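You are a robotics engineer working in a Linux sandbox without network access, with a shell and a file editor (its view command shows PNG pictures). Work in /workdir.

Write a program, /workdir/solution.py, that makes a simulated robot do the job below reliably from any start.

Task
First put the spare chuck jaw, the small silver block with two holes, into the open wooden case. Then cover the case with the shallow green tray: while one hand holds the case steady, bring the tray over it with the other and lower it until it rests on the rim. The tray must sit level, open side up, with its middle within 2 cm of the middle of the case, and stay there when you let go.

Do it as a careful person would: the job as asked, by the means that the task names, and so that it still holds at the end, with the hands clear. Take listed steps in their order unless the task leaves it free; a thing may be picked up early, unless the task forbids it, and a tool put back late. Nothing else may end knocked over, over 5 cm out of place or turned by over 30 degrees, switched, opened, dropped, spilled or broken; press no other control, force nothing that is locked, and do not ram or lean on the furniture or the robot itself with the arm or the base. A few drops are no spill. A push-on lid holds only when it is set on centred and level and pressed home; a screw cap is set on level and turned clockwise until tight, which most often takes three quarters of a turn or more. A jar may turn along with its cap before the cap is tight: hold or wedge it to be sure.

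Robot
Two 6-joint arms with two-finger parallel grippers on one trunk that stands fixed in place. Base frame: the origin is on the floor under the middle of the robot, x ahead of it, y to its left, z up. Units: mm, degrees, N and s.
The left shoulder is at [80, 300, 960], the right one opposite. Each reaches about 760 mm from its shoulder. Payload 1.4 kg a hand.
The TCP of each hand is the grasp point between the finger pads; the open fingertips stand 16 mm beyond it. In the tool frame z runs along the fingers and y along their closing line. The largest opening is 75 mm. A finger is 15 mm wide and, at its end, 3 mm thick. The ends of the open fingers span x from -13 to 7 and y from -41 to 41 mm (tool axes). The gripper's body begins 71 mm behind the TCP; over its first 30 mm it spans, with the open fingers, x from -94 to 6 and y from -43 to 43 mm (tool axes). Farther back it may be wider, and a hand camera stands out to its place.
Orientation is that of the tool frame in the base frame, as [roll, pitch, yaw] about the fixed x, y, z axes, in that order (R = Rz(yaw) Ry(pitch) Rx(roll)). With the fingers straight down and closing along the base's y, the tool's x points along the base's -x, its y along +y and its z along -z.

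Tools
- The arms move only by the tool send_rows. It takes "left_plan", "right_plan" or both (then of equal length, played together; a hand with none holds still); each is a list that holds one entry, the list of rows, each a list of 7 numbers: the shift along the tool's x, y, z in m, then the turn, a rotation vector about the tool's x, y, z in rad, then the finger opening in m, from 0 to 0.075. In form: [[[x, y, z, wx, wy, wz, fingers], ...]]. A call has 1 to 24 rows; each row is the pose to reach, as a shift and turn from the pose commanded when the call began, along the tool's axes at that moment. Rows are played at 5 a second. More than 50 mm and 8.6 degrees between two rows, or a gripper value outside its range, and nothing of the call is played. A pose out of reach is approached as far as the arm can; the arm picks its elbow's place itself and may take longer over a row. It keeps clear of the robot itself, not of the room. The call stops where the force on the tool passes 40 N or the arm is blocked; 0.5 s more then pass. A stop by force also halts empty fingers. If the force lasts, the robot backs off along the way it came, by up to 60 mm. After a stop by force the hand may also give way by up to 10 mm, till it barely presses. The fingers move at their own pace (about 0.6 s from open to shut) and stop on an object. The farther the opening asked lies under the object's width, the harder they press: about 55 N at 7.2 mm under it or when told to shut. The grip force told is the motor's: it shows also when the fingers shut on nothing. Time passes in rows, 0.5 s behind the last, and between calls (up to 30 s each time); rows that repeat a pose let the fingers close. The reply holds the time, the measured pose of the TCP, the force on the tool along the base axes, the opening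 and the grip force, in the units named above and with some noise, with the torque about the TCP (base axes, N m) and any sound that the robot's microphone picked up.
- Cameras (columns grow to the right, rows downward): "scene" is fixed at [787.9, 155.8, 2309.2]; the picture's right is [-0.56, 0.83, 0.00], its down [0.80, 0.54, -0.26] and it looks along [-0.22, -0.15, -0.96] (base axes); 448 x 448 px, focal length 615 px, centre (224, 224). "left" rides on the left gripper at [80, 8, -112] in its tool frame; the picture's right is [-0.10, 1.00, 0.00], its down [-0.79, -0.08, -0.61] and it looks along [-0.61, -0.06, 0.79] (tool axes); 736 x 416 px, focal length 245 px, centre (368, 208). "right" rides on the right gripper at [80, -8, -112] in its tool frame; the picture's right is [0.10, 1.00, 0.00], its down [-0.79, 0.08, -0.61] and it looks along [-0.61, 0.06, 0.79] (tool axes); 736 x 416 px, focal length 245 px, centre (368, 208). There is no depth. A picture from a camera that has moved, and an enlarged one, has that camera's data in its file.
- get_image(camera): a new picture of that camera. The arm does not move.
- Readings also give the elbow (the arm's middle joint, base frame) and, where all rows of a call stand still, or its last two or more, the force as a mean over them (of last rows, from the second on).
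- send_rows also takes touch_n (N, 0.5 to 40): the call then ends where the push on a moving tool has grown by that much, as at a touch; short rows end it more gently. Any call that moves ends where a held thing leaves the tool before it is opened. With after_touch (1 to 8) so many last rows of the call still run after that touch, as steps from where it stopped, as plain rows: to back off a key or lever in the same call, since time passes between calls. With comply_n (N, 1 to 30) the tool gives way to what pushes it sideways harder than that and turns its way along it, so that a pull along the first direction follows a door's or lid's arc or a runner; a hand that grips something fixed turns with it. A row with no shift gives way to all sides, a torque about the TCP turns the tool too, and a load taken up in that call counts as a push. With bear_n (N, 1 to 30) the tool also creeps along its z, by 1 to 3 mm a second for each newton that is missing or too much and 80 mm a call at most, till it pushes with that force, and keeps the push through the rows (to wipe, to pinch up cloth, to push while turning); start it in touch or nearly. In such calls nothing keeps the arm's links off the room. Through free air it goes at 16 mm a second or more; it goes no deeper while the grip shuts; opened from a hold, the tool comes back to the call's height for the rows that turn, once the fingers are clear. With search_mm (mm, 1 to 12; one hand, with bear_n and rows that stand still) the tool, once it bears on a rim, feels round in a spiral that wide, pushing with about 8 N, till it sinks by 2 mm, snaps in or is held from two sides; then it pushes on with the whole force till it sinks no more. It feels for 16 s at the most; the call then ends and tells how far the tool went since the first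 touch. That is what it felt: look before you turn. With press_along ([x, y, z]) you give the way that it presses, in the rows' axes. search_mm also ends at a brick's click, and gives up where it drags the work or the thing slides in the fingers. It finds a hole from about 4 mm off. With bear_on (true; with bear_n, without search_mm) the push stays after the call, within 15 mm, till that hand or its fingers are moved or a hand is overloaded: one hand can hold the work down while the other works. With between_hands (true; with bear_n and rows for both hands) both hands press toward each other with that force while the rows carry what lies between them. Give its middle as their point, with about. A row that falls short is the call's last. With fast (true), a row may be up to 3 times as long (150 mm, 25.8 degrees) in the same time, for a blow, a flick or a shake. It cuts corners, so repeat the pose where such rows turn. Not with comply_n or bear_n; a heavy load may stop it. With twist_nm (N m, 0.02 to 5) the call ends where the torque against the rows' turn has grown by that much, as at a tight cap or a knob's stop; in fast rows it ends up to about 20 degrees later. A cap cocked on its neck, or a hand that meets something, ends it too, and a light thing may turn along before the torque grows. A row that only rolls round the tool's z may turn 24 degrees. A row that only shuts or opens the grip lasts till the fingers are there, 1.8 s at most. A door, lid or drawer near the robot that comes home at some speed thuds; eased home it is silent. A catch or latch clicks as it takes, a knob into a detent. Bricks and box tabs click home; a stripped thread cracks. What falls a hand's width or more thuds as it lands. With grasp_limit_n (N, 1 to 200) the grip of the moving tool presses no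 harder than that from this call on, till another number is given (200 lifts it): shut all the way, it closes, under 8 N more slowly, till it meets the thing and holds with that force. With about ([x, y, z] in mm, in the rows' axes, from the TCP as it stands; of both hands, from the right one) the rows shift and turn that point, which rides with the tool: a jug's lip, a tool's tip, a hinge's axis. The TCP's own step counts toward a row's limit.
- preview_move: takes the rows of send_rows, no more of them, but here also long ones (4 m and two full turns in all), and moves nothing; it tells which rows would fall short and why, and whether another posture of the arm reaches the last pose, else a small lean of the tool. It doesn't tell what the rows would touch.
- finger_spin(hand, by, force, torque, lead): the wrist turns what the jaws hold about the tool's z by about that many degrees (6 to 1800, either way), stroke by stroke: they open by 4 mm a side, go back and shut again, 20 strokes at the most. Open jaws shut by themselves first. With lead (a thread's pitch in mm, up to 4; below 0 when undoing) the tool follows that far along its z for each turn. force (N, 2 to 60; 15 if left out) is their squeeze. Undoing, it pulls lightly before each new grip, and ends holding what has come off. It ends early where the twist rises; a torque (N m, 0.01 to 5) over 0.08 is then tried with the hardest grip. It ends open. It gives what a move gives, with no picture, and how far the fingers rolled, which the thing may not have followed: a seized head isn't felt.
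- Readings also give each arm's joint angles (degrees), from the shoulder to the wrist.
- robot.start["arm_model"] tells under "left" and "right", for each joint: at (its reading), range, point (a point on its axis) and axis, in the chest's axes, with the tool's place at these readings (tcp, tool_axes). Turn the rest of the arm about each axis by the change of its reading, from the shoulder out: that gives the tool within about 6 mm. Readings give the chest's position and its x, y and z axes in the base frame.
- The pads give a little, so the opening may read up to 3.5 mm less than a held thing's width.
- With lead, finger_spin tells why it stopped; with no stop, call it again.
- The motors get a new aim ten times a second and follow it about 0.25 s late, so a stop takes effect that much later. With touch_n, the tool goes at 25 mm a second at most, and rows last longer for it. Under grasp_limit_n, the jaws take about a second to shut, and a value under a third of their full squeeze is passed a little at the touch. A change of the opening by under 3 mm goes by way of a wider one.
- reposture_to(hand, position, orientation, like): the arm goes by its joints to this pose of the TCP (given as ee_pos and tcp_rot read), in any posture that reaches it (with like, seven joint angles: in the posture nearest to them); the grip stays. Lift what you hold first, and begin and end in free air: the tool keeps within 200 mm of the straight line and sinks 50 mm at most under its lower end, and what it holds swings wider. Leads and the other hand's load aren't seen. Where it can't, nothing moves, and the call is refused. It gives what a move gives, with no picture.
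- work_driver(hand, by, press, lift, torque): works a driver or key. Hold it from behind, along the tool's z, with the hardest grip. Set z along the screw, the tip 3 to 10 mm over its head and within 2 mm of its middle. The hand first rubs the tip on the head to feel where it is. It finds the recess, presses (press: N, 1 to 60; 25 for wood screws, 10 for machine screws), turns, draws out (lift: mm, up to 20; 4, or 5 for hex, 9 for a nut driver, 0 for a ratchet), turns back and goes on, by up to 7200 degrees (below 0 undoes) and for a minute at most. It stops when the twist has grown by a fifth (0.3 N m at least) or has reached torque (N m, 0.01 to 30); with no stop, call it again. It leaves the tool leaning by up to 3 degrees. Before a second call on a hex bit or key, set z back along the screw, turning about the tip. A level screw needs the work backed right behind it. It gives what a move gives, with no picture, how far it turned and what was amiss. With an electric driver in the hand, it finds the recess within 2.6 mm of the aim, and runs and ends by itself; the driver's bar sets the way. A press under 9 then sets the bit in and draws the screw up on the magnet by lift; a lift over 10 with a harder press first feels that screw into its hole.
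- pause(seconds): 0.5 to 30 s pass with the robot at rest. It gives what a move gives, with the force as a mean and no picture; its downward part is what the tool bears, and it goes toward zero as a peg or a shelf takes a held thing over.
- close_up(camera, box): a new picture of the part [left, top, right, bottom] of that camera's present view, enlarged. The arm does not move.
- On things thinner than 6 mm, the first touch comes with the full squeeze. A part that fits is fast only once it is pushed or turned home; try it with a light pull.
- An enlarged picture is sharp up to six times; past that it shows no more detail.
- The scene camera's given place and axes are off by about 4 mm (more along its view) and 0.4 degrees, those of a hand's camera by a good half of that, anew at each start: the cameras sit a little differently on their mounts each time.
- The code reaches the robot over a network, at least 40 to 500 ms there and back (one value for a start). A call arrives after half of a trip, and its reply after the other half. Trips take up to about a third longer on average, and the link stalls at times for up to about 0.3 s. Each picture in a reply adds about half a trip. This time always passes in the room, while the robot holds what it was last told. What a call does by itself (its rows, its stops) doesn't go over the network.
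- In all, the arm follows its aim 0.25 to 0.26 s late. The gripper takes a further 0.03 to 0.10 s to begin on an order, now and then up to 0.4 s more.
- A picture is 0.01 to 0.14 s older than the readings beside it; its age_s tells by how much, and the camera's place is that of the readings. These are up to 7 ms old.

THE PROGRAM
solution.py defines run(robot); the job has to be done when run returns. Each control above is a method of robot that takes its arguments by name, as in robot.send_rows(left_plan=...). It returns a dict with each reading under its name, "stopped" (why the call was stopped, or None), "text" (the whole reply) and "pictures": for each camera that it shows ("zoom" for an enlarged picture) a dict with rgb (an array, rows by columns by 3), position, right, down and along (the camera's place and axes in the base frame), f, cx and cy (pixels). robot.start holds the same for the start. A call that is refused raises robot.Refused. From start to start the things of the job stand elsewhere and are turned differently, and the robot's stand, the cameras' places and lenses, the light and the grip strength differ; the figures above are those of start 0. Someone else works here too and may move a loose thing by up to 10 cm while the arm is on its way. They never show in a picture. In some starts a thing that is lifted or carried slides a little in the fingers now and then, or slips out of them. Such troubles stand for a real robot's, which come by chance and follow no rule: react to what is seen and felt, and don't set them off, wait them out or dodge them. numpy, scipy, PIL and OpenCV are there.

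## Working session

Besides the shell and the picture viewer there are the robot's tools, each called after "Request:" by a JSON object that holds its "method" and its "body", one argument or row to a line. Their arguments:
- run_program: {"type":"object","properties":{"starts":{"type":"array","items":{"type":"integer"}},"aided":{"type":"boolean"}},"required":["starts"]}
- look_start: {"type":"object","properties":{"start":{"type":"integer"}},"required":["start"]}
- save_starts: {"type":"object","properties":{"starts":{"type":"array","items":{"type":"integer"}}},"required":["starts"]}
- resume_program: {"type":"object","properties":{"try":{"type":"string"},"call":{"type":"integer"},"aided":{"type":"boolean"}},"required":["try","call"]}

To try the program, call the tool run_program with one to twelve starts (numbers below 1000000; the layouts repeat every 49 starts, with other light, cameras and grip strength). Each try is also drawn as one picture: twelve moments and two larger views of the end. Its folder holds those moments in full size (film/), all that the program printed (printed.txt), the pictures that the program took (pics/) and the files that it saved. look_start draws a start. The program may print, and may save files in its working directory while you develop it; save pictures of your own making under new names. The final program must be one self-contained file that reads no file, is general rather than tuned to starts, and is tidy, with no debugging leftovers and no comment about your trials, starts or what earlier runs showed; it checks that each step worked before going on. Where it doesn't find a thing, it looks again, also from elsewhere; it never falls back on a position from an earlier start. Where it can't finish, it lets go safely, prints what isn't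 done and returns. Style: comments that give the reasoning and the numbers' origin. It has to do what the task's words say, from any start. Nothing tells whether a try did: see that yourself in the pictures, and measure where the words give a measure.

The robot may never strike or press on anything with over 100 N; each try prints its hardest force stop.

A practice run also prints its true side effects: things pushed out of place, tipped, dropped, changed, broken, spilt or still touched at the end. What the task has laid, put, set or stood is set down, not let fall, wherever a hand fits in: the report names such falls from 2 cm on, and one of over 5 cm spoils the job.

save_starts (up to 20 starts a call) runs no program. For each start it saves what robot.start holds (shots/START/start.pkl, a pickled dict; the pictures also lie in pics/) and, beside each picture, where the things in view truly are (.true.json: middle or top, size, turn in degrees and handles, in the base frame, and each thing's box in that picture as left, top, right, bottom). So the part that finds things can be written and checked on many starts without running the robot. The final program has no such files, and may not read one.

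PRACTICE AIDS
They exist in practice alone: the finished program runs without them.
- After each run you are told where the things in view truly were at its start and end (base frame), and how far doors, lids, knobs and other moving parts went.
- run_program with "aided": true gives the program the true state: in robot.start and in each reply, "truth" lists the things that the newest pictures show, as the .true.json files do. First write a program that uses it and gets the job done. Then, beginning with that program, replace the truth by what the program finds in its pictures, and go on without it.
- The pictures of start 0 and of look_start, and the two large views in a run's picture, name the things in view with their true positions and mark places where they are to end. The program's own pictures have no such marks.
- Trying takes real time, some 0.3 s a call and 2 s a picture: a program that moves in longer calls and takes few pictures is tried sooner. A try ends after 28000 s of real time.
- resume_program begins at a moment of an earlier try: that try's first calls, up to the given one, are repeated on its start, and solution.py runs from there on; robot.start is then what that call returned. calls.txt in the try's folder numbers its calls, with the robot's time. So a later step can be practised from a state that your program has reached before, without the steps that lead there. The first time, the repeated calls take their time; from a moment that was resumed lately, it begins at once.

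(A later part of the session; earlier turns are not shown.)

```bash
cd /workdir && wc -l src/*.py && cat src/a_geom.py && cat src/e_hand.py
```

```text
  278 src/a_geom.py
  430 src/b_vision.py
  298 src/c_plan.py
   53 src/d_calib.py
  251 src/e_hand.py
  542 src/f_job.py
 1852 total
"""Put the spare chuck jaw into the wooden case, then cover the case with the green tray.

The scene camera places the things. The motors' readings are off by up to 25 mm and 7 degrees, so each hand
learns its own error from what its camera sees of those things. Grasps and ways are chosen for reach and
clearance. Every step begins with a look at how things stand, so that a slip, a thing that has been moved or
a failed grasp only leads to another try.

Units are mm, degrees and newtons. Poses are 4 x 4 matrices in the base frame.
"""
import collections
import contextlib
import copy
import functools
import itertools

import cv2
import numpy as np
from scipy.spatial.transform import Rotation

UP = np.array([0.0, 0.0, 1.0])
BENCH = 800.0                              # height of the bench top
JAW = np.array([78.0, 32.0, 40.0])         # length, width, height of the three things
CASE = np.array([200.0, 200.0, 98.0])
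TRAY = np.array([330.0, 170.0, 45.0])
CASE_WALL, CASE_FLOOR, TRAY_WALL = 10.0, 10.0, 3.0     # thicknesses
RIM = BENCH + CASE[2]


def unit(v):
    return v / np.maximum(np.linalg.norm(v, axis=-1, keepdims=True), 1e-9)


def turn(axis, degrees):
    return Rotation.from_rotvec(np.radians(degrees) * np.asarray(axis, float)).as_matrix()


def turn_between(a, b):
    """The least turn that takes direction a to direction b."""
    axis = np.cross(a, b)
    return turn(unit(axis), np.degrees(np.arctan2(np.linalg.norm(axis), np.dot(a, b))))


def pose(position, rotation=np.eye(3)):
    T = np.eye(4)
    T[:3, :3], T[:3, 3] = rotation, position
    return T


def inv(T):
    return pose(-T[:3, :3].T @ T[:3, 3], T[:3, :3].T)


def apply(T, points):
    return np.asarray(points) @ T[:3, :3].T + T[:3, 3]


def shifted(T, shift):
    T = np.array(T)
    T[..., :3, 3] += shift
    return T


def raised(T, by):
    return shifted(T, by * UP)


def backed(T, by):
    """A hand's pose drawn back along its fingers."""
    return T @ pose([0, 0, -by])


def rotvec(R):
    return Rotation.from_matrix(R).as_rotvec(degrees=True)


def gap(A, B):
    """Distance and angle between two poses."""
    return (np.linalg.norm(A[:3, 3] - B[:3, 3]), np.linalg.norm(rotvec(A[:3, :3].T @ B[:3, :3])))


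def difference(A, B):
    """The shift and the turn, in base axes, that take pose A to pose B."""
    return np.concatenate([B[:3, 3] - A[:3, 3], rotvec(B[:3, :3] @ A[:3, :3].T)])


def moved(T, step, pivot):
    """A pose after such a shift and turn, the turn being about a pivot."""
    R = Rotation.from_rotvec(step[3:], degrees=True).as_matrix()
    return pose(pivot + step[:3] + R @ (T[:3, 3] - pivot), R @ T[:3, :3])


def blend(A, B, t):
    R = A[:3, :3] @ Rotation.from_rotvec(t * rotvec(A[:3, :3].T @ B[:3, :3]), degrees=True).as_matrix()
    return pose(A[:3, 3] + t * (B[:3, 3] - A[:3, 3]), R)


def heading(T):
    return np.degrees(np.arctan2(T[1, 0], T[0, 0]))


def tilt(T):
    return np.degrees(np.arccos(np.clip(T[2, 2], -1, 1)))


def standing(xy, yaw, z=BENCH):
    """Pose of an upright thing. A thing's origin is the middle of its underside."""
    return pose([xy[0], xy[1], z], turn(UP, yaw))


def corners(size):
    return np.array([[x, y, z] for x in (-.5, .5) for y in (-.5, .5) for z in (0, 1)]) * size


# Corners are ordered like the bits of their index, so the two ends of an edge differ in one bit.
EDGES = [[i, i | bit] for i in range(8) for bit in (1, 2, 4) if not i & bit]


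def combinations(*values):
    return np.array(list(itertools.product(*values)))


def tool(yaw, lean=0.0, roll=0.0):
    """Fingers down, camera behind, then leaning towards the heading `yaw` and rolled about it."""
    return turn(UP, yaw) @ turn([1, 0, 0], roll) @ turn([0, 1, 0], -lean) @ np.diag([-1.0, 1.0, -1.0])


# ---------------------------------------------------------------- shapes as balls (x, y, z, radius)

def spread_along(ends, spacing):
    return np.linspace(ends[0], ends[-1], 2 + int(np.linalg.norm(ends[-1] - ends[0]) / spacing))


def as_balls(points, radius=0.0):
    return np.concatenate([points, np.full(np.shape(points)[:-1] + (1,), radius)], -1)


def box_balls(size, spacing=20.0):
    """Points on the edges and the underside of a thing."""
    edges = [spread_along(corners(size)[edge], spacing) for edge in EDGES]
    under = combinations(*(np.arange(spacing - half, half, spacing) for half in size[:2] / 2), [0])
    return as_balls(np.vstack(edges + [under.reshape(-1, 3)]))


def placed(T, balls):
    """Balls carried by one pose or a stack of poses."""
    centres = balls[:, :3] @ np.swapaxes(T[..., :3, :3], -1, -2) + T[..., None, :3, 3]
    return np.concatenate([centres, np.broadcast_to(balls[:, 3:], centres.shape[:-1] + (1,))], -1)


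def between(a, b):
    """Least distance between a set of balls, or a stack of such sets, and one other set. Every third ball will do."""
    a, b = a[..., ::3, :], b[::3]
    squares = (a[..., None, :3] ** 2).sum(-1) + (b[:, :3] ** 2).sum(-1) - 2 * a[..., :3] @ b[:, :3].T
    return (np.sqrt(np.maximum(squares, 0)) - a[..., 3:] - b[:, 3]).min((-1, -2))


def box_distance(poses, size, balls):
    """Least distance between a set of balls and a thing at each of a stack of poses."""
    local = (balls[:, :3] - poses[:, None, :3, 3]) @ poses[:, :3, :3] - size[2] / 2 * UP
    over = abs(local) - size / 2
    return (np.linalg.norm(np.maximum(over, 0), axis=-1) + np.minimum(over.max(-1), 0) - balls[:, 3]).min(-1)


# ---------------------------------------------------------------- the arms

# Link lengths from robot.start["arm_model"]. The wrist's last two axes meet in a point
# that lies in the arm's upright plane, so the joints follow from a pose in closed form.
UPPER, FORE, FORE_RISE, WRIST = 264.0, 245.0, 60.0, 74.0
WRIST_CENTRE = np.array([-44.0, 0.0, -166.3])      # in the tool frame
LOWER = np.hypot(FORE, FORE_RISE)
STRAIGHT = np.degrees(np.arctan2(FORE_RISE, FORE))
# Ranges of swing, shoulder, elbow, wrist pitch, wrist yaw and roll.
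LOW = np.array([-140.0, -88.0, STRAIGHT, -88.0, -88.0, -118.0])
HIGH = np.array([140.0, 118.0, 175.0, 88.0, 88.0, 118.0])
LINK_RADII = (45.0, 50.0, 45.0, 40.0, 36.0)        # upper arm, elbow, forearm, wrist, wrist motor

# A finger's cross-sections, measured in pictures of the hand: z, least x, greatest x, thickness.
FINGER = np.array([[16, -12, 6, 3], [0, -21, 7, 7], [-20, -34, 8, 12], [-40, -49, 9, 18],
                   [-55, -68, 10, 22], [-69, -95, 11, 25]], float)


def hand_parts(opening):
    """The hand as convex parts in the tool frame, each a set of points and a radius round them."""
    parts = []
    for side in (-1, 1):
        rings = [[[x, side * (opening / 2 + y), z] for x in (x0, x1) for y in (0, t)] for z, x0, x1, t in FINGER]
        parts += [(np.array(a + b), 0.0) for a, b in zip(rings, rings[1:])]
    wide = max(46.0, opening / 2 + 25)
    parts.append((combinations((-95, 10), (-wide, wide), (-69, -80)), 0.0))
    parts.append((combinations((-95, 8), (-46, 46), (-80, -101)), 0.0))
    parts.append((np.array([[-44.0, 0, -110], [-44, 0, -180]]), 31.0))
    return parts


class Arm:
    """The geometry of one arm. Most methods take one pose or a stack of poses."""

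    def __init__(self, name):
        self.name, self.side = name, 1.0 if name == "left" else -1.0
        self.base = np.array([60.0, 300.0 * self.side, 960.0])
        camera = np.array([[87.0, 8 * self.side, -120]])
        self.camera_parts = [(camera, 17.0), (np.vstack([camera, [-20, 0, -120]]), 5.0)]    # with its stalk
        self.offsets, self.shift = np.zeros(6), np.zeros(3)    # errors of its joints and of the scene camera
        self.doubts = []                                       # poses from which a step has failed

    def joints(self, T):
        """Joint angles. Where the arm is too short, the elbow is a degree past straight for each mm lacking."""
        x, z = T[..., :3, 0], T[..., :3, 2]
        d = T[..., :3, 3] + T[..., :3, :3] @ WRIST_CENTRE - self.base
        swing = np.arctan2(d[..., 1], d[..., 0])
        out = np.stack([np.cos(swing), np.sin(swing), 0 * swing], -1)
        pitch = np.arctan2(-z[..., 2], (z * out).sum(-1))
        yaw = np.arcsin(np.clip((z * np.cross(UP, out)).sum(-1), -1, 1))
        x0 = -np.sin(pitch)[..., None] * out - np.cos(pitch)[..., None] * UP
        roll = np.arctan2((np.cross(x0, x) * z).sum(-1), (x0 * x).sum(-1))
        r = (d * out).sum(-1) - 20.0 - WRIST * np.cos(pitch)
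        h = d[..., 2] + WRIST * np.sin(pitch)
        span = np.hypot(r, h)
        bend = np.arccos(np.clip((span ** 2 - UPPER ** 2 - LOWER ** 2) / (2 * UPPER * LOWER), -1, 1))
        bend = bend - np.radians(np.clip(span - UPPER - LOWER, 0, 30))
        shoulder = np.arctan2(r, h) - np.arctan2(LOWER * np.sin(bend), UPPER + LOWER * np.cos(bend))
        elbow = bend + np.radians(STRAIGHT)
        return np.degrees(np.stack([swing, shoulder, elbow, pitch - shoulder - elbow + np.pi / 2, yaw, roll], -1))

    def slack(self, T):
        """Degrees left to the nearest end of a joint. Near straight the elbow yields little reach and the force
        reading runs wild, so there it is the reach left that counts, 20 mm like 12 degrees."""
        q = self.joints(shifted(T, -self.shift)) - self.offsets
        bend = q[..., 2] - STRAIGHT
        left = np.where(bend > 0, (UPPER + LOWER) * (1 - np.cos(np.radians(bend) / 2)), bend)
        return np.minimum(np.minimum(q - LOW, HIGH - q).min(-1), 0.6 * left)

    def points(self, q):
        """Shoulder, elbow, forearm's bend, wrist pitch joint, wrist centre and outer motor, for joint angles."""
        swing, shoulder, elbow, wrist = np.moveaxis(np.radians(q[..., :4, None]), -2, 0)
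        out = np.cos(swing) * [1, 0, 0] + np.sin(swing) * [0, 1, 0]
        points = [self.base + 20.0 * out]
        fore = shoulder + elbow - np.pi / 2
        for angle, ahead, above in ((shoulder, 0, UPPER), (fore, 0, FORE_RISE), (fore, FORE, 0),
                                    (fore + wrist, WRIST, 0), (fore + wrist, 0, 65.0)):
            cos, sin = np.cos(angle), np.sin(angle)
            points.append(points[-1] + (ahead * cos + above * sin) * out + (above * cos - ahead * sin) * UP)
        return np.stack(points, -2)

    def tool_pose(self, q):
        R = Rotation.from_euler("ZYZ", [q[0], q[1] + q[2] + q[3] - 90, q[4]], degrees=True).as_matrix()
        R = R @ turn([1, 0, 0], q[5]) @ turn([0, 1, 0], 90)
        return pose(self.points(q)[4] - R @ WRIST_CENTRE, R)

    def inward(self, T):
        """The level direction in which the arm draws in without a turn of its swing or its roll."""
        return unit((self.base - apply(T, WRIST_CENTRE)) * [1, 1, 0])

    @functools.lru_cache(None)
    def hand_balls(self, opening):
        """The hand in the tool frame; parts without a radius are given by points on their edges."""
        balls = []
        for points, radius in hand_parts(opening) + self.camera_parts:
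            if radius:
                dots = spread_along(points, 15.0)
            elif np.ptp(points[:, 1]) < 40:      # a finger is thin, so the edges across it are left out
                dots = np.vstack([spread_along(points[[i, j]], 11.0) for i, j in EDGES if j - i > 1])
            else:
                dots = np.vstack([spread_along(points[edge], 24.0) for edge in EDGES])
            balls.append(as_balls(dots, radius))
        return np.unique(np.vstack(balls).round(1), axis=0)

    def body(self, T, opening):
        """The hand and the arm from the elbow on, as balls in the base frame."""
        points = self.points(self.joints(T))
        links = [as_balls(np.linspace(points[..., k, :], points[..., k + 1, :], count, axis=-2), LINK_RADII[k])
                 for k, count in ((1, 3), (2, 9), (3, 3), (4, 3))]
        return np.concatenate([placed(T, self.hand_balls(round(opening)))] + links, -2)

    def trust(self, T):
        """A factor on the merit of poses: a half for each failure within about 25 mm and 15 degrees."""
        scale = np.array([1 / 0.37] * 3 + [1 / 25])
        return np.prod([1 - 0.5 * np.exp(-(((T - D) * scale) ** 2).sum((-1, -2))) for D in self.doubts], 0)


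# ---------------------------------------------------------------- moving a hand

class Setback(Exception):
    """A step did not work out. The hands let go safely and the job goes on from a new look."""


# The most that a row moves, in mm and degrees; rows are played at five a second.
BRISK, STEADY, GENTLE = (36.0, 7.0), (20.0, 4.5), (5.0, 2.0)
KEEP_OFF = 28.0        # clearance wanted on the way: the arm trails its aim and cuts corners

# What a hand carries: its name, its size, its pose in the tool frame, and the opening when it was taken up.
Load = collections.namedtuple("Load", "name size pose width")


def paced(curve, pace):
    """Poses along curve(0 ... 1), evenly spaced for the pace but for a soft start and end."""
    knots = np.linspace(0, 1, 13)
    poses = [curve(t) for t in knots]
    rows = np.cumsum([0] + [max(np.array(gap(a, b)) / pace) + 1e-6 for a, b in zip(poses, poses[1:])])
    steps = np.ones(int(rows[-1] * 1.05 + 2))
    steps[[0, -1]] = 0.5
    return np.array([curve(t) for t in np.interp(np.cumsum(steps) / steps.sum() * rows[-1], rows, knots)])


def straight(A, B, pace):
    return paced(lambda t: blend(A, B, t), pace)


def joint_ways(arm, A, B, pace):
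    """Ways from A to B along which the joints move evenly, so that they are in reach throughout: directly,
    then by way of postures with the arm lifted and drawn in more and more. A way is a list of legs."""
    a, b = arm.joints(A), arm.joints(B)
    lifts = [np.array([0, -up, bend, 0, 0, 0]) for up, bend in
             ((0, 0), (7, 0), (12, 10), (14, 0), (22, 12), (20, 24), (24, 0), (34, 24))]

    @functools.lru_cache(None)
    def leg(start, end):
        return paced(lambda t: arm.tool_pose((1 - t) * np.array(start) + t * np.array(end)), pace)

    for i, j in sorted(itertools.product(range(len(lifts)), repeat=2), key=lambda ij: sum(ij) + max(ij)):
        stops = [tuple(q) for q in (a, a + lifts[i], b + lifts[j], b)]
        yield [leg(start, end) for start, end in zip(stops, stops[1:]) if start != end]


def level_ways(arm, A, B, pace):
    """Ways from A to B that keep a load level. The wrist swings round the shoulder: evenly, then in arcs that
    rise or bend in or out, and with the load's turn made early or late."""
    ends = np.array([apply(T, WRIST_CENTRE) - arm.base for T in (A, B)])
    swings, radii = np.degrees(np.arctan2(ends[:, 1], ends[:, 0])), np.hypot(ends[:, 0], ends[:, 1])
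    # The load turns the way round that the wrist's roll can follow, which may be the long way.
    R, change = B[:3, :3] @ A[:3, :3].T, arm.joints(B) - arm.joints(A)
    degrees = np.degrees(np.arctan2(R[1, 0] - R[0, 1], R[0, 0] + R[1, 1]))
    degrees += 360 * round((change[0] - change[5] - degrees) / 360)
    unturned = pose(B[:3, 3], turn(UP, -degrees) @ B[:3, :3])

    def curve(bend, early, rise, t):
        arc = 4 * t * (1 - t)
        R = turn(UP, degrees * (t + early * arc / 4)) @ blend(A, unturned, t)[:3, :3]
        wrist = turn(UP, swings @ (1 - t, t)) @ [radii @ (1 - t, t) + bend * arc, 0, ends[:, 2] @ (1 - t, t) + rise * arc]
        return pose(arm.base + wrist - R @ WRIST_CENTRE, R)

    for shape in itertools.product((0, -50, 50, -100, -150), (0, 0.9, -0.9), (10, 50, 110)):
        yield [paced(functools.partial(curve, *shape), pace)]


class Hand(Arm):
    """One arm of the robot. Poses given to it and by it are true ones, as far as its calibration knows."""

    def __init__(self, robot, name, readings):
        super().__init__(name)
        self.robot, self.readings = robot, readings
        self.calibration = Calibration(self)
        self.opening = 75.0     # as ordered
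        self.load = None
        self.aim = self.T       # the pose that it last set out for
        self.way_out = None     # while it is in close quarters: a pose in the clear, straight from here

    @property
    def read(self):
        R = Rotation.from_euler("xyz", self.readings[self.name + "_tcp_rot"], degrees=True).as_matrix()
        return pose(self.readings[self.name + "_ee_pos"], R)

    @property
    def T(self):
        return self.calibration.true(self.read)

    @property
    def width(self):
        return max(0.0, float(self.readings[self.name + "_grip_width"]))

    @property
    def carried(self):
        """The load's pose."""
        return self.T @ self.load.pose

    def carries(self, name):
        return self.load is not None and self.load.name == name

    def balls(self, T):
        """Arm, hand and load with the hand at T."""
        body = self.body(T, max(self.width, self.opening))
        return np.concatenate([body, placed(T @ self.load.pose, box_balls(self.load.size))], -2) if self.load else body

    def failure(self, what):
        """A Setback that lies with this hand's pose, so the next plan will rather have another."""
        self.doubts.append(self.aim)
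        return Setback(f"the {self.name} hand {what}")

    def play(self, poses, **options):
        """Go through poses; tells why the robot stopped, if it did. Rows count from where the hand was told
        to be, which it trails by some mm. Counting them from the reading makes up for that."""
        reads = [self.read] + [self.calibration.reading(T) for T in poses]
        for k in range(0, len(poses), 24):
            steps = [inv(reads[k]) @ read for read in reads[k + 1:k + 25]]
            rows = [[*(S[:3, 3] / 1000), *np.radians(rotvec(S[:3, :3])), self.opening / 1000] for S in steps]
            reply = self.robot.send_rows(**{self.name + "_plan": [np.round(rows, 5).tolist()]}, **options)
            self.readings.update(reply)
            if self.load and self.width < 0.5 * self.load.width:
                # What has fallen may lie round the fingers, so they leave straight up.
                self.way_out = raised(self.T if self.way_out is None else self.way_out, STAND_OFF)
                lost, self.load = self.load, None
                raise Setback(f"the {lost.name} has slipped out of the {self.name} hand")
            if reply["stopped"]:
                return reply["stopped"]
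        return None

    def follow(self, poses):
        if stopped := self.play(poses):
            raise self.failure(f"was stopped ({stopped})")

    def move(self, T):
        self.follow(straight(self.T, T, STEADY))

    def settle(self, T, within):
        """Take out what friction and sag leave of a move."""
        for _ in range(4):
            distance, angle = gap(self.T, T)
            if distance < within and angle < within / 2:
                break
            self.move(T)

    def fingers(self, opening, **options):
        self.opening = opening
        self.play([self.T], **options)

    def overhead(self, T, blocks):
        """The pose above T at which hand and load would pass over the case; drawn in, if the arm is too short."""
        balls = self.balls(T)
        rise = RIM + OVER_RIM - (balls[:, 2] - balls[:, 3]).min()
        if rise < OVER_RIM / 2:
            return T
        backs = np.array([0, 25, 50, 80, 120])
        tops = np.array([shifted(T, rise * UP + back * self.inward(T)) for back in backs])
        free = clearance(self.balls(np.linspace(T, tops, 7)[1:]), blocks).min(0)
        merit = grade(reach(self, tops), free / np.clip(clearance(balls, blocks), 5, KEEP_OFF)) - backs / 1000
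        return tops[merit.argmax()]

    def rise(self, blocks):
        """Get out from among the things."""
        here = self.T
        if (top := self.overhead(here, blocks)) is not here:
            self.move(top)

    def cross(self, T, blocks, other):
        """Go to T by the first way that keeps off the blocks and the other arm, or else by the best."""
        start, neighbour = self.T, other.balls(other.T)
        pace = STEADY if self.load or gap(start, T)[0] < 120 else BRISK
        ways = joint_ways(self, start, T, pace)
        if self.carries("tray"):
            ways = itertools.chain(level_ways(self, start, T, pace), ways)

        def margins(poses):
            balls = self.balls(poses)
            spaces = [block.distance(balls).min(-1) for block in blocks]
            spaces.append(between(self.body(poses, self.width), neighbour) - 15)
            if self.load:
                spaces.append(box_distance(poses @ self.load.pose, self.load.size, neighbour))
            return np.stack(spaces + [self.slack(poses) / GOOD_SLACK * KEEP_OFF * 1.5], -1)

        ends = np.array([start, T])
        at_ends = margins(ends)
        least, best = KEEP_OFF - 8, None
        for legs in ways:
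            poses = np.concatenate(legs or [ends])
            # Close to an end no more can be asked for than there is at that end.
            from_ends = np.linalg.norm(poses[:, None, :3, 3] - ends[:, :3, 3], axis=-1)
            wanted = np.minimum((at_ends + 0.15 * from_ends[..., None] - 5).min(1), KEEP_OFF)
            lack = (wanted - margins(poses)).max()
            if lack < least - 2:
                least, best = lack, legs
            if least < 3:
                break
        if best is None:
            raise self.failure("found no free way")
        for leg in best:
            self.follow(leg)

    def approach(self, T):
        """Go to T slowly, in steps that each aim back at the straight line; tells how many mm short of T
        something resisted. Friction hides a light touch in the force, but the soft arm (about 0.5 N a mm)
        shows it by falling behind. Getting under way against friction takes up to 20 mm by itself."""
        way = unit(T[:3, 3] - self.T[:3, 3])
        left = (T[:3, 3] - self.T[:3, 3]) @ way
        behind, wound, limit = 0.0, 0.0, 28.0
        while left > 3 and behind < limit:
            step = min(left, 12.0)
            stopped = self.play(straight(self.T, shifted(T, (step - left) * way), GENTLE), touch_n=20)
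            before, left = left, (T[:3, 3] - self.T[:3, 3]) @ way
            missed = step - (before - left)
            if missed < 0.3 * step:
                behind, wound, limit = 0.0, 0.0, 15.0
            else:
                behind, wound = behind + missed, 0.0 if stopped else wound + missed
        if left > 3 and wound:
            # Take the push back, or the hand would spring forward as it opens.
            self.play(straight(self.T, shifted(self.T, -0.8 * wound * way), STEADY))
        return left

    def grasp(self, T, *widths, force=200):
        """Come from the stand-off to T and shut the fingers on something that has one of these widths."""
        self.way_out = backed(T, STAND_OFF)
        self.settle(self.way_out, 6)
        if self.approach(T) > 8:
            raise self.failure("met something on its way in")
        self.settle(T, 3.5)
        self.fingers(0.0, grasp_limit_n=force)
        # The pads give, so the opening may read up to 3.5 mm less than the width.
        if not any(max(1.0, width - 4.5) < self.width < width + 3 for width in widths):
            raise self.failure(f"shut to {self.width:.0f} mm instead of {widths[0]:.0f}")

    def take_up(self, name, size, T):
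        """From now on the thing at pose T, which the fingers have shut on, goes with the hand."""
        self.load, self.way_out = Load(name, size, inv(self.T) @ T, self.width), None

    def set_down(self, T):
        """Lower the load, which should come to rest with the hand at T. Tells how far above T it did."""
        return self.approach(raised(T, -28)) - 28

    def back_out(self):
        """Leave close quarters by the way out, slowly at first."""
        if self.way_out is not None:
            way_out, self.way_out = self.way_out, None
            self.approach(blend(self.T, way_out, 30 / max(gap(self.T, way_out)[0], 30)))
            self.move(way_out)

    def release(self, opening):
        self.load = None
        self.fingers(min(opening, 75.0))
        self.back_out()
```

```bash
cd /workdir && sed -n 1,420p src/f_job.py
```

```text
# ---------------------------------------------------------------- the job

# Until the machines are found: nothing on the bench's front half is higher than the case.
UNKNOWN_ROOM = [RIM_LEVEL, ROBOT_BEAM, Block(standing((1560, 0), 0), (2000, 3000), 1300),
                Block(standing((300, -850), 0), (1200, 400), 1500)]
JAW_LOW, JAW_HIGH = np.array([230.0, -540.0]), np.array([760.0, 360.0])     # where the jaw is looked for
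JAW_LIES = (JAW, JAW[[0, 2, 1]], JAW[[2, 1, 0]])    # its size upright or upside down, on a side, on an end
MIDWAY = (BENCH + RIM) / 2
CENTRED = 14.0         # of the 20 mm allowed between the middles, the rest is kept for the error of measuring
CLEAR_EDGES = 0.5      # the jaw's own edges score 0.6 and more, chance edges up to 0.45
SLID = 11.0            # a third of the way that the fingers reach down the jaw or the tray's wall
ROUNDS = 18            # of a look and a step; three are enough when nothing goes wrong


def footprint(T, size, more=30.0):
    """Points all over a thing and a little round it."""
    return apply(T, combinations(*(np.linspace(-half - more, half + more, 6) for half in size[:2] / 2), (0, size[2])))


class Job:
    def __init__(self, robot):
        self.robot = robot
        self.troubles = (Setback, robot.Refused, ValueError)
        readings = dict(robot.start)
        self.hands = self.left, self.right = Hand(robot, "left", readings), Hand(robot, "right", readings)
        self.first_picture = robot.start["pictures"]["scene"]
        self.white = {name: View(picture).grey() for name, picture in robot.start["pictures"].items()}
        self.machines = None
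        self.at = {}            # poses of what stands free, as the scene camera has them
        self.by_hand = set()    # names of what the scene camera has missed and a hand has found
        self.alarms = []        # poses from which a thing seemed to have been moved
        self.home = {}          # where the jaw and the tray were first taken from
        self.sizes = {"jaw": JAW, "case": CASE, "tray": TRAY}
        self.jaw_handled = self.jaw_in = self.jaw_set_down = self.tray_laid = False

    def other(self, hand):
        return self.left if hand is self.right else self.right

    def blocks(self, *without):
        things = [solid(T, self.sizes[name]) for name, T in self.at.items() if name not in without]
        return (self.machines or UNKNOWN_ROOM) + things

    def hollow_blocks(self):
        """The same with the case as the walls that it is: a hand may be inside it."""
        return self.blocks("case") + ([walls_of(self.at["case"])] if "case" in self.at else [])

    # ---- going about

    def travel(self, hand, T):
        """Take a hand to T, crossing above the case's rim. The case may no longer be where it was seen,
        so it is looked at again before the hand goes any lower."""
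        hand.aim, blocks = T, self.hollow_blocks()
        hand.rise(blocks)
        top = hand.overhead(T, blocks)
        hand.cross(top, blocks + [RIM_LEVEL], self.other(hand))
        if top is not T:
            hand.settle(top, 8)
            self.check("case")
            hand.move(T)

    def look_at(self, hand, point, like=None):
        """Take a hand's camera to where the things round a point show well: in a posture near that
        of the pose `like`, or else looking down steeply."""
        towards = np.degrees(np.arctan2(*(point - hand.base)[1::-1]))
        choices = combinations(towards + np.arange(-75, 76, 25), (10, 22, 34, 46), (300, 340))
        # The fingers hide least of what lies a little beyond their tips, 14 degrees off their direction.
        poses = np.array([pose(point, tool(yaw, lean)) @ pose(distance * np.array([0.25, 0, -0.97]) - [80, 0, -112])
                          for yaw, lean, distance in choices])
        balls, other = hand.balls(poses), self.other(hand)
        merit = grade(reach(hand, poses), clearance(balls, self.blocks()) / 55, clearance(balls, [RIM_LEVEL]) / OVER_RIM,
                      between(balls, other.balls(other.T)) / 90) * hand.trust(poses)
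        cost = 3 * choices[:, 1] if like is None else np.linalg.norm(hand.joints(poses) - hand.joints(like), axis=1)
        self.travel(hand, poses[np.argmax(merit * np.exp(-cost / 600))])

    def park(self, points):
        """Fold the arms to where they hide the least of these points from the scene camera."""
        for hand in self.hands:
            # A load is kept over the bench. Staying put is only a choice for a hand that is folded already.
            least_x = bench_edge(self.machines) + 40 - hand.base[0] if hand.load else -np.inf
            poses = [hand.T] * bool(gap(hand.T, pose(hand.base))[0] < 300)
            for swing in hand.side * np.array([45, 20, 70, 0, 88, -20]):
                radius = np.clip(least_x / np.cos(np.radians(swing)), 250, 800)
                poses.append(pose(hand.base + turn(UP, swing) @ [radius, 0, 80], tool(swing, 25)))
            poses, in_view = np.array(poses), []
            for T in poses:
                view = View(self.first_picture)
                view.hide(hand, T, 75, 15)
                in_view.append(view.covers(points) + 0.1 - gap(T, hand.T)[0] / 20000)
            merit = grade(reach(hand, poses), clearance(hand.balls(poses), self.blocks()) / 40) * hand.trust(poses)
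            best = poses[np.argmax(merit * in_view)]
            if gap(best, hand.T)[0] > 20:
                self.travel(hand, best)

    def lift(self, hand, name, T):
        """Take the thing at pose T off the bench, then up to where it passes over the case. If it slides
        or turns in the fingers on either stretch, it is stood back for a new grasp before it can fall out."""
        self.home.setdefault(name, self.at.pop(name))
        hand.take_up(name, self.sizes[name], T)
        grasp, low = inv(hand.load.pose), raised(hand.T, LIFT)
        for top in (low, hand.overhead(low, self.hollow_blocks())):
            hand.move(top)
            shows = self.measure_load(hand)
            change = difference(grasp, inv(hand.load.pose))
            if not shows or change[2] > SLID or np.linalg.norm(change[3:]) > 12:
                if top is not low:
                    hand.move(low)
                self.stand(hand, T)
                raise Setback(f"the {name} has slid in the fingers") if shows else hand.failure("does not see its load")

    def put_down(self, hand, spot=None):
        """Stand a hand's load on the bench: at this spot, or else near where it came from."""
        name, held = hand.load.name, inv(hand.load.pose)
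        if spot is None:
            merit, spot = plan_spot(hand, held, hand.load.size, self.home[name], self.blocks())
            if merit <= 0:
                raise Setback(f"there is no room to put the {name} down")
        self.travel(hand, raised(spot @ held, LIFT))
        self.stand(hand, spot)

    def stand(self, hand, spot):
        """Lower a hand's load to the spot under it and let go. It may hang 30 mm lower than known and still be held."""
        name, hand.way_out = hand.load.name, hand.T
        if hand.set_down(spot @ inv(hand.load.pose)) > 35:
            raise hand.failure(f"could not lower the {name} to the bench")
        self.at[name], hand.way_out = spot, backed(hand.T, STAND_OFF)
        hand.release(loose_opening(hand.load.size))

    # ---- looking

    def prepare(self, view, own=None):
        """Set a picture's white and mark the arms in it. A hand is where its own camera expects it."""
        view.white = self.white[own.name if own else "scene"]
        for hand in self.hands:
            view.hide(hand, hand.T, hand.width, 2 if hand is own else 8 if hand.calibration.sightings else 14)
            if hand.carries("jaw"):
                view.paint(apply(hand.carried, corners(hand.load.size)), 6, view.hidden)
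        return view

    def scene_view(self, points=None):
        """A picture of the scene camera, enlarged to these points if any are given."""
        if points is None:
            return self.prepare(View(self.robot.get_image(camera="scene")["pictures"]["scene"]))
        whole = View(self.first_picture)
        pixels = whole.project(points)[0]
        side = int(np.clip(np.ptp(pixels, axis=0).max(), whole.size.min() / 6, whole.size.min()))
        corner = np.clip((pixels.max(0) + pixels.min(0) - side) / 2, 0, whole.size - side).astype(int)
        box = [int(v) for v in (*corner, *(corner + side))]
        return self.prepare(View(self.robot.close_up(camera="scene", box=box)["pictures"]["zoom"]))

    def hand_view(self, hand):
        view = View(self.robot.get_image(camera=hand.name)["pictures"][hand.name])
        view.T = hand.T @ inv(hand.read) @ view.T
        return self.prepare(view, hand)

    def check(self, name):
        """Make sure that the case or the tray is still in its place, as far as the scene camera sees it."""
        if name in self.by_hand:
            return
        T, view = self.at[name], self.scene_view().of(name)
        fit = fit_from_afar(view, name, T, 14)
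        stirred = fit.seen > 100 and gap(fit.T, T)[0] > 12
        # A shift by 35 mm leaves 0.7 of a shape's overlap with itself.
        if stirred or (view.covers(footprint(T, self.sizes[name], 0)) > 0.3 and overlap(view, name, T) < 0.7):
            # If it has twice been found in this same place after all, the picture misleads; a hand will tell.
            self.alarms.append(T)
            if sum(gap(T, other)[0] < 8 for other in self.alarms) <= 2:
                raise Setback(f"the {name} has been moved")

    def sight(self, hand, name):
        """Check the case or the tray, then learn from how it shows in a hand's camera where that hand is.
        Of a tray that lies aslant the scene camera knows too little; then it is the hand that places it."""
        self.check(name)
        T, view = self.at[name], self.hand_view(hand)
        aslant = tilt(T) > 1
        wide = aslant or not hand.calibration.sightings
        sigma, scope, limits = ([15] * 3 + [5] * 3, 56, (40, 12)) if wide else ([8, 8, 6, 2, 2, 2], 40, (22, 6))
        fit = fit_outline(view, name, T, sigma, hand.T[:3, 3], scope)
        too_far = np.greater(gap(T @ inv(fit.T) @ hand.T, hand.T), limits).any()
        if too_far or fit.share < 0.55 or fit.seen < 120 or overlap(view, name, fit.T) < 0.72:
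            hand.calibration = Calibration(hand)      # the fault may lie in what it has learnt
            raise hand.failure(f"does not see the {name} where it should be")
        if aslant:
            self.at[name] = fit.T
        else:
            hand.calibration.learn(hand.read, fit)

    def measure_load(self, hand):
        """Tell from a hand's camera how its load lies in the fingers; False if it does not show."""
        T, view = hand.carried, self.hand_view(hand)
        if hand.carries("tray"):
            # A droop and a slide look much alike from there, but it droops by a few degrees only and may slide far.
            fit = fit_outline(view, "tray", T, [8, 8, 20] + [2.5] * 3, hand.T[:3, 3], 80)
            shows, T = fit.share > 0.6, fit.T
        else:
            score, slide = fit_held_jaw(view, T, hand.load.size, hand.T)
            shows, T = score > CLEAR_EDGES, raised(T, -slide)
        if shows:
            hand.load = hand.load._replace(pose=inv(hand.T) @ T)
        return shows

    def calibrate(self, hand, name, like=None):
        self.look_at(hand, apply(self.at[name], self.sizes[name][2] / 2 * UP), like)
        self.sight(hand, name)

    # ---- finding the things; each finder notes the pose and tells whether it found one

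    def find_machines(self, view):
        if self.machines is None and (axis := search_machines(view)) is not None:
            self.machines = machine_blocks(axis)
        return self.machines is not None

    def find_case(self, view):
        """With the tray on it little of the case shows, so it is first looked for closely where it was."""
        def accept(view, fit):
            found = fit is not None and fit.share > 0.6 and fit.seen > 150 and overlap(view, "case", fit.T) > 0.7
            if found:
                self.at["case"] = standing(fit.T[:2, 3], heading(fit.T))
            return found

        if "tray" in self.home:
            close = self.scene_view(footprint(self.at["case"], CASE)).of("case")
            if accept(close, fit_from_afar(close, "case", self.at["case"])):
                return True
        view = view.of("case")
        return accept(view, search_box(view, "case"))

    def find_tray(self, view):
        """The tray stands on the bench. Once it has been lifted it may also lie on the rim or lean on something."""
        lifted = "tray" in self.home
        if (fit := search_box(view, "tray", MIDWAY if lifted else BENCH)) is None:
            return False
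        close = self.scene_view(footprint(fit.T, TRAY, 40))
        if lifted:
            fit = fit_freely(close, fit.T)
        if tilt(fit.T) < 7:
            z = RIM if fit.T[2, 3] > MIDWAY else BENCH
            fit = fit_from_afar(close, "tray", standing(close.at_height(fit.T, z)[:2, 3], heading(fit.T), z))
            fit.T = standing(fit.T[:2, 3], heading(fit.T), z)
        if fit.share > 0.6:
            self.at["tray"] = fit.T
        return fit.share > 0.6

    def find_jaw(self, view, low=JAW_LOW, high=JAW_HIGH, enlarge=True):
        """Search a picture for the jaw; finds in a whole picture of the scene camera are tried in an enlarged one.
        Its sockets are a sure sign, but once it has been handled it may have fallen over."""
        finds = []
        for size, marked in [(JAW, True)] + [(size, False) for size in JAW_LIES if self.jaw_handled]:
            for score, T in search_jaw(view, low, high, size, marked):
                if score < 0.2 or clearance(as_balls(raised(T, 10)[None, :3, 3], 5), self.blocks()) < 0:
                    continue
                if enlarge:
                    close = self.scene_view(footprint(T, size, 60))
                    score, T = (search_jaw(close, T[:2, 3] - 25, T[:2, 3] + 25, size, marked, 1.0) or [(0, T)])[0]
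                if score > 0.45:
                    finds.append((score, T, size))
            if finds and marked:
                break
        if finds:
            _, self.at["jaw"], self.sizes["jaw"] = max(finds, key=lambda find: find[0])
        return bool(finds)

    def find_jaw_in_case(self, view):
        """The jaw's smallest face has 1280 mm2; half of that is taken as a sign of it."""
        self.jaw_in = self.jaw_in or (self.jaw_handled and foreign_area(view, self.at["case"]) > 640)
        return self.jaw_in

    def find_box_by_hand(self, hand, name):
        """Search a hand's picture for the case or the tray, then go and place it from above."""
        z = self.at[name][2, 3] if name in self.at else BENCH
        if (fit := search_box(self.hand_view(hand).of(name), name, z)) is None:
            return False
        self.look_at(hand, fit.T[:3, 3])
        view = self.hand_view(hand).of(name)
        fit = fit_outline(view, name, fit.T, [20] * 3 + [5] * 3, hand.T[:3, 3], 80)
        if fit.share < 0.6 or overlap(view, name, fit.T) < 0.7:
            return False
        self.at[name] = standing(fit.T[:2, 3], heading(fit.T), RIM if fit.T[2, 3] > MIDWAY else BENCH)
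        if name == "case":
            self.find_jaw_in_case(view)
        return True

    def find_by_hand(self, name):
        """The scene camera cannot see behind walls, nor tell a thing from a bench that is just as bright.
        So a hand learns its error from something that has been found, and searches its side of the bench."""
        hand = self.left if name in ("case", "tray") else self.right
        known = "tray" if name == "case" else "case"
        if known in self.at:
            with contextlib.suppress(Setback):
                self.calibrate(hand, known)
                if name == "jaw" and self.find_jaw_in_case(self.hand_view(hand)):
                    return True
        for xy in combinations((570.0, 400.0), hand.side * np.array([120, 340, -100])):
            self.look_at(hand, np.append(xy, BENCH))
            if name == "jaw":
                found = self.find_jaw(self.hand_view(hand), xy - 150, xy + 150, enlarge=False)
            elif name == "deburrer":
                found = self.find_machines(self.hand_view(hand))
            else:
                found = self.find_box_by_hand(hand, name)
            if found:
                return True
        return False

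    def first_missing(self, view):
        """Find the things in a picture of the scene camera; gives the name of the first that does not show."""
        finders = {"case": self.find_case, "tray": self.find_tray, "deburrer": self.find_machines}
        if missing := [name for name, find in finders.items() if name not in self.by_hand and not find(view)]:
            return missing[0]
        if self.jaw_in or "jaw" in self.by_hand or self.left.load or self.right.load:
            return None
        self.at.pop("jaw", None)
        in_case = "case" not in self.by_hand and self.find_jaw_in_case(view)
        return None if in_case or self.find_jaw(view) else "jaw"

    def look_from_afar(self):
        """Look with the arms out of the way; if a thing is missing, again with them off what they have hidden."""
        bench = combinations(np.linspace(280, 700, 8), np.linspace(-420, 680, 18), [BENCH + JAW[2]])
        points = np.vstack([bench] + [footprint(T, self.sizes[name]) for name, T in self.at.items()])
        for _ in range(3):
            self.park(points)
            view = self.scene_view()
            missing = self.first_missing(view)
            points = points[view.sample(view.hidden, view.project(points)[0]) > 0]
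            if missing is None or len(points) == 0:
                break
        return missing

    def survey(self):
        """Find all that is needed."""
        self.by_hand.clear()
        while missing := self.look_from_afar():
            if not self.find_by_hand(missing):
                raise Setback(f"the {missing} was not found")
            self.by_hand.add(missing)

    # ---- the jaw

    def sight_jaw(self, hand):
        """Find the jaw in the picture of a hand that is about to take it. That tells where the hand is, too."""
        jaw, size, before = self.at["jaw"], self.sizes["jaw"], hand.T
        self.check("case")
        score, seen = fit_jaw(self.hand_view(hand), jaw, size, (26, 26, 24), 8 * UP)
        if score < CLEAR_EDGES or gap(seen, jaw)[0] > 30:
            raise hand.failure("does not see the jaw where it was")
        middle = size[2] / 2 * UP
        hand.calibration.learn(hand.read, point_fit(apply(jaw, middle), apply(seen, middle), before[:3, 3]))
        seen = hand.T @ inv(before) @ seen
        return standing(seen[:2, 3], heading(seen))

    def take_jaw(self):
        """Pick the jaw up. If the case needs another grasp than its place allows, stand it elsewhere for that."""
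        size = self.sizes["jaw"]
        while True:
            merit, hand, grasp, opening, spot = plan_jaw(self.hands, self.at["jaw"], size, self.at["case"],
                                                         self.blocks("jaw", "case"))
            if merit <= 0:
                raise Setback("no hand can get at the jaw")
            if hand.calibration.sightings:
                break
            # What this teaches about the arm changes what it can reach, so the plan is made again.
            self.calibrate(hand, "case", self.at["jaw"] @ grasp)
        hand.opening = opening
        self.travel(hand, backed(self.at["jaw"] @ grasp, STAND_OFF))
        jaw = self.sight_jaw(hand)
        self.jaw_handled, self.jaw_set_down = True, False
        hand.grasp(jaw @ grasp, *JAW[1:])
        self.lift(hand, "jaw", hand.T @ inv(squared(inv(jaw) @ hand.T)))
        if spot is not None:
            self.put_down(hand, spot)

    def place_jaw(self, hand):
        """Stand the jaw on the case's floor. The next survey looks that it is there."""
        size, held = hand.load.size, inv(hand.load.pose)
        merit, place = plan_jaw_place(hand, held, size, self.at["case"], self.blocks("case"))
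        if merit <= 0:
            self.put_down(hand)
            raise Setback("the case cannot be reached with this grasp")
        above = over_rim(place @ held)
        self.travel(hand, above)
        self.sight(hand, "case")
        hand.settle(above, 6)
        hand.way_out = above
        self.measure_load(hand)
        # The jaw may yet slide down in the fingers, by up to 20 mm.
        if not -20 < hand.set_down(place @ inv(hand.load.pose)) < 25:
            raise hand.failure("did not feel the jaw come to rest on the case's floor")
        self.jaw_set_down = True
        hand.release(hand.width + 2 * JAW_LOOSE)

    def put_jaw_in(self):
        if "jaw" in self.at:
            self.take_jaw()
        for hand in self.hands:
            if hand.load:
                self.place_jaw(hand)

    # ---- the tray

    def take_tray(self, grasp):
        hand = self.left
        self.travel(hand, backed(self.at["tray"] @ grasp, STAND_OFF))
        self.sight(hand, "tray")
        hand.grasp(self.at["tray"] @ grasp, TRAY_WALL)
        self.lift(hand, "tray", self.at["tray"])

    def tray_error(self):
        """How far to the side the scene camera has the carried tray from where the hand thinks it is."""
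        tray = self.left.carried
        fit = fit_from_afar(self.scene_view(footprint(tray, TRAY, 40)), "tray", tray)
        return (fit.T - tray)[:3, 3] * (fit.share > 0.6 and fit.seen > 150)

    def move_tray(self, plan):
        """Stand the tray on the bench: off the case after a failed try, or turned for a better grasp."""
        if plan.merit <= 0:
            raise Setback("the left hand cannot get at the tray")
        self.left.opening = TRAY_OPEN
        self.calibrate(self.left, "tray", self.at["tray"] @ plan.grasp)
        self.take_tray(plan.grasp)
```

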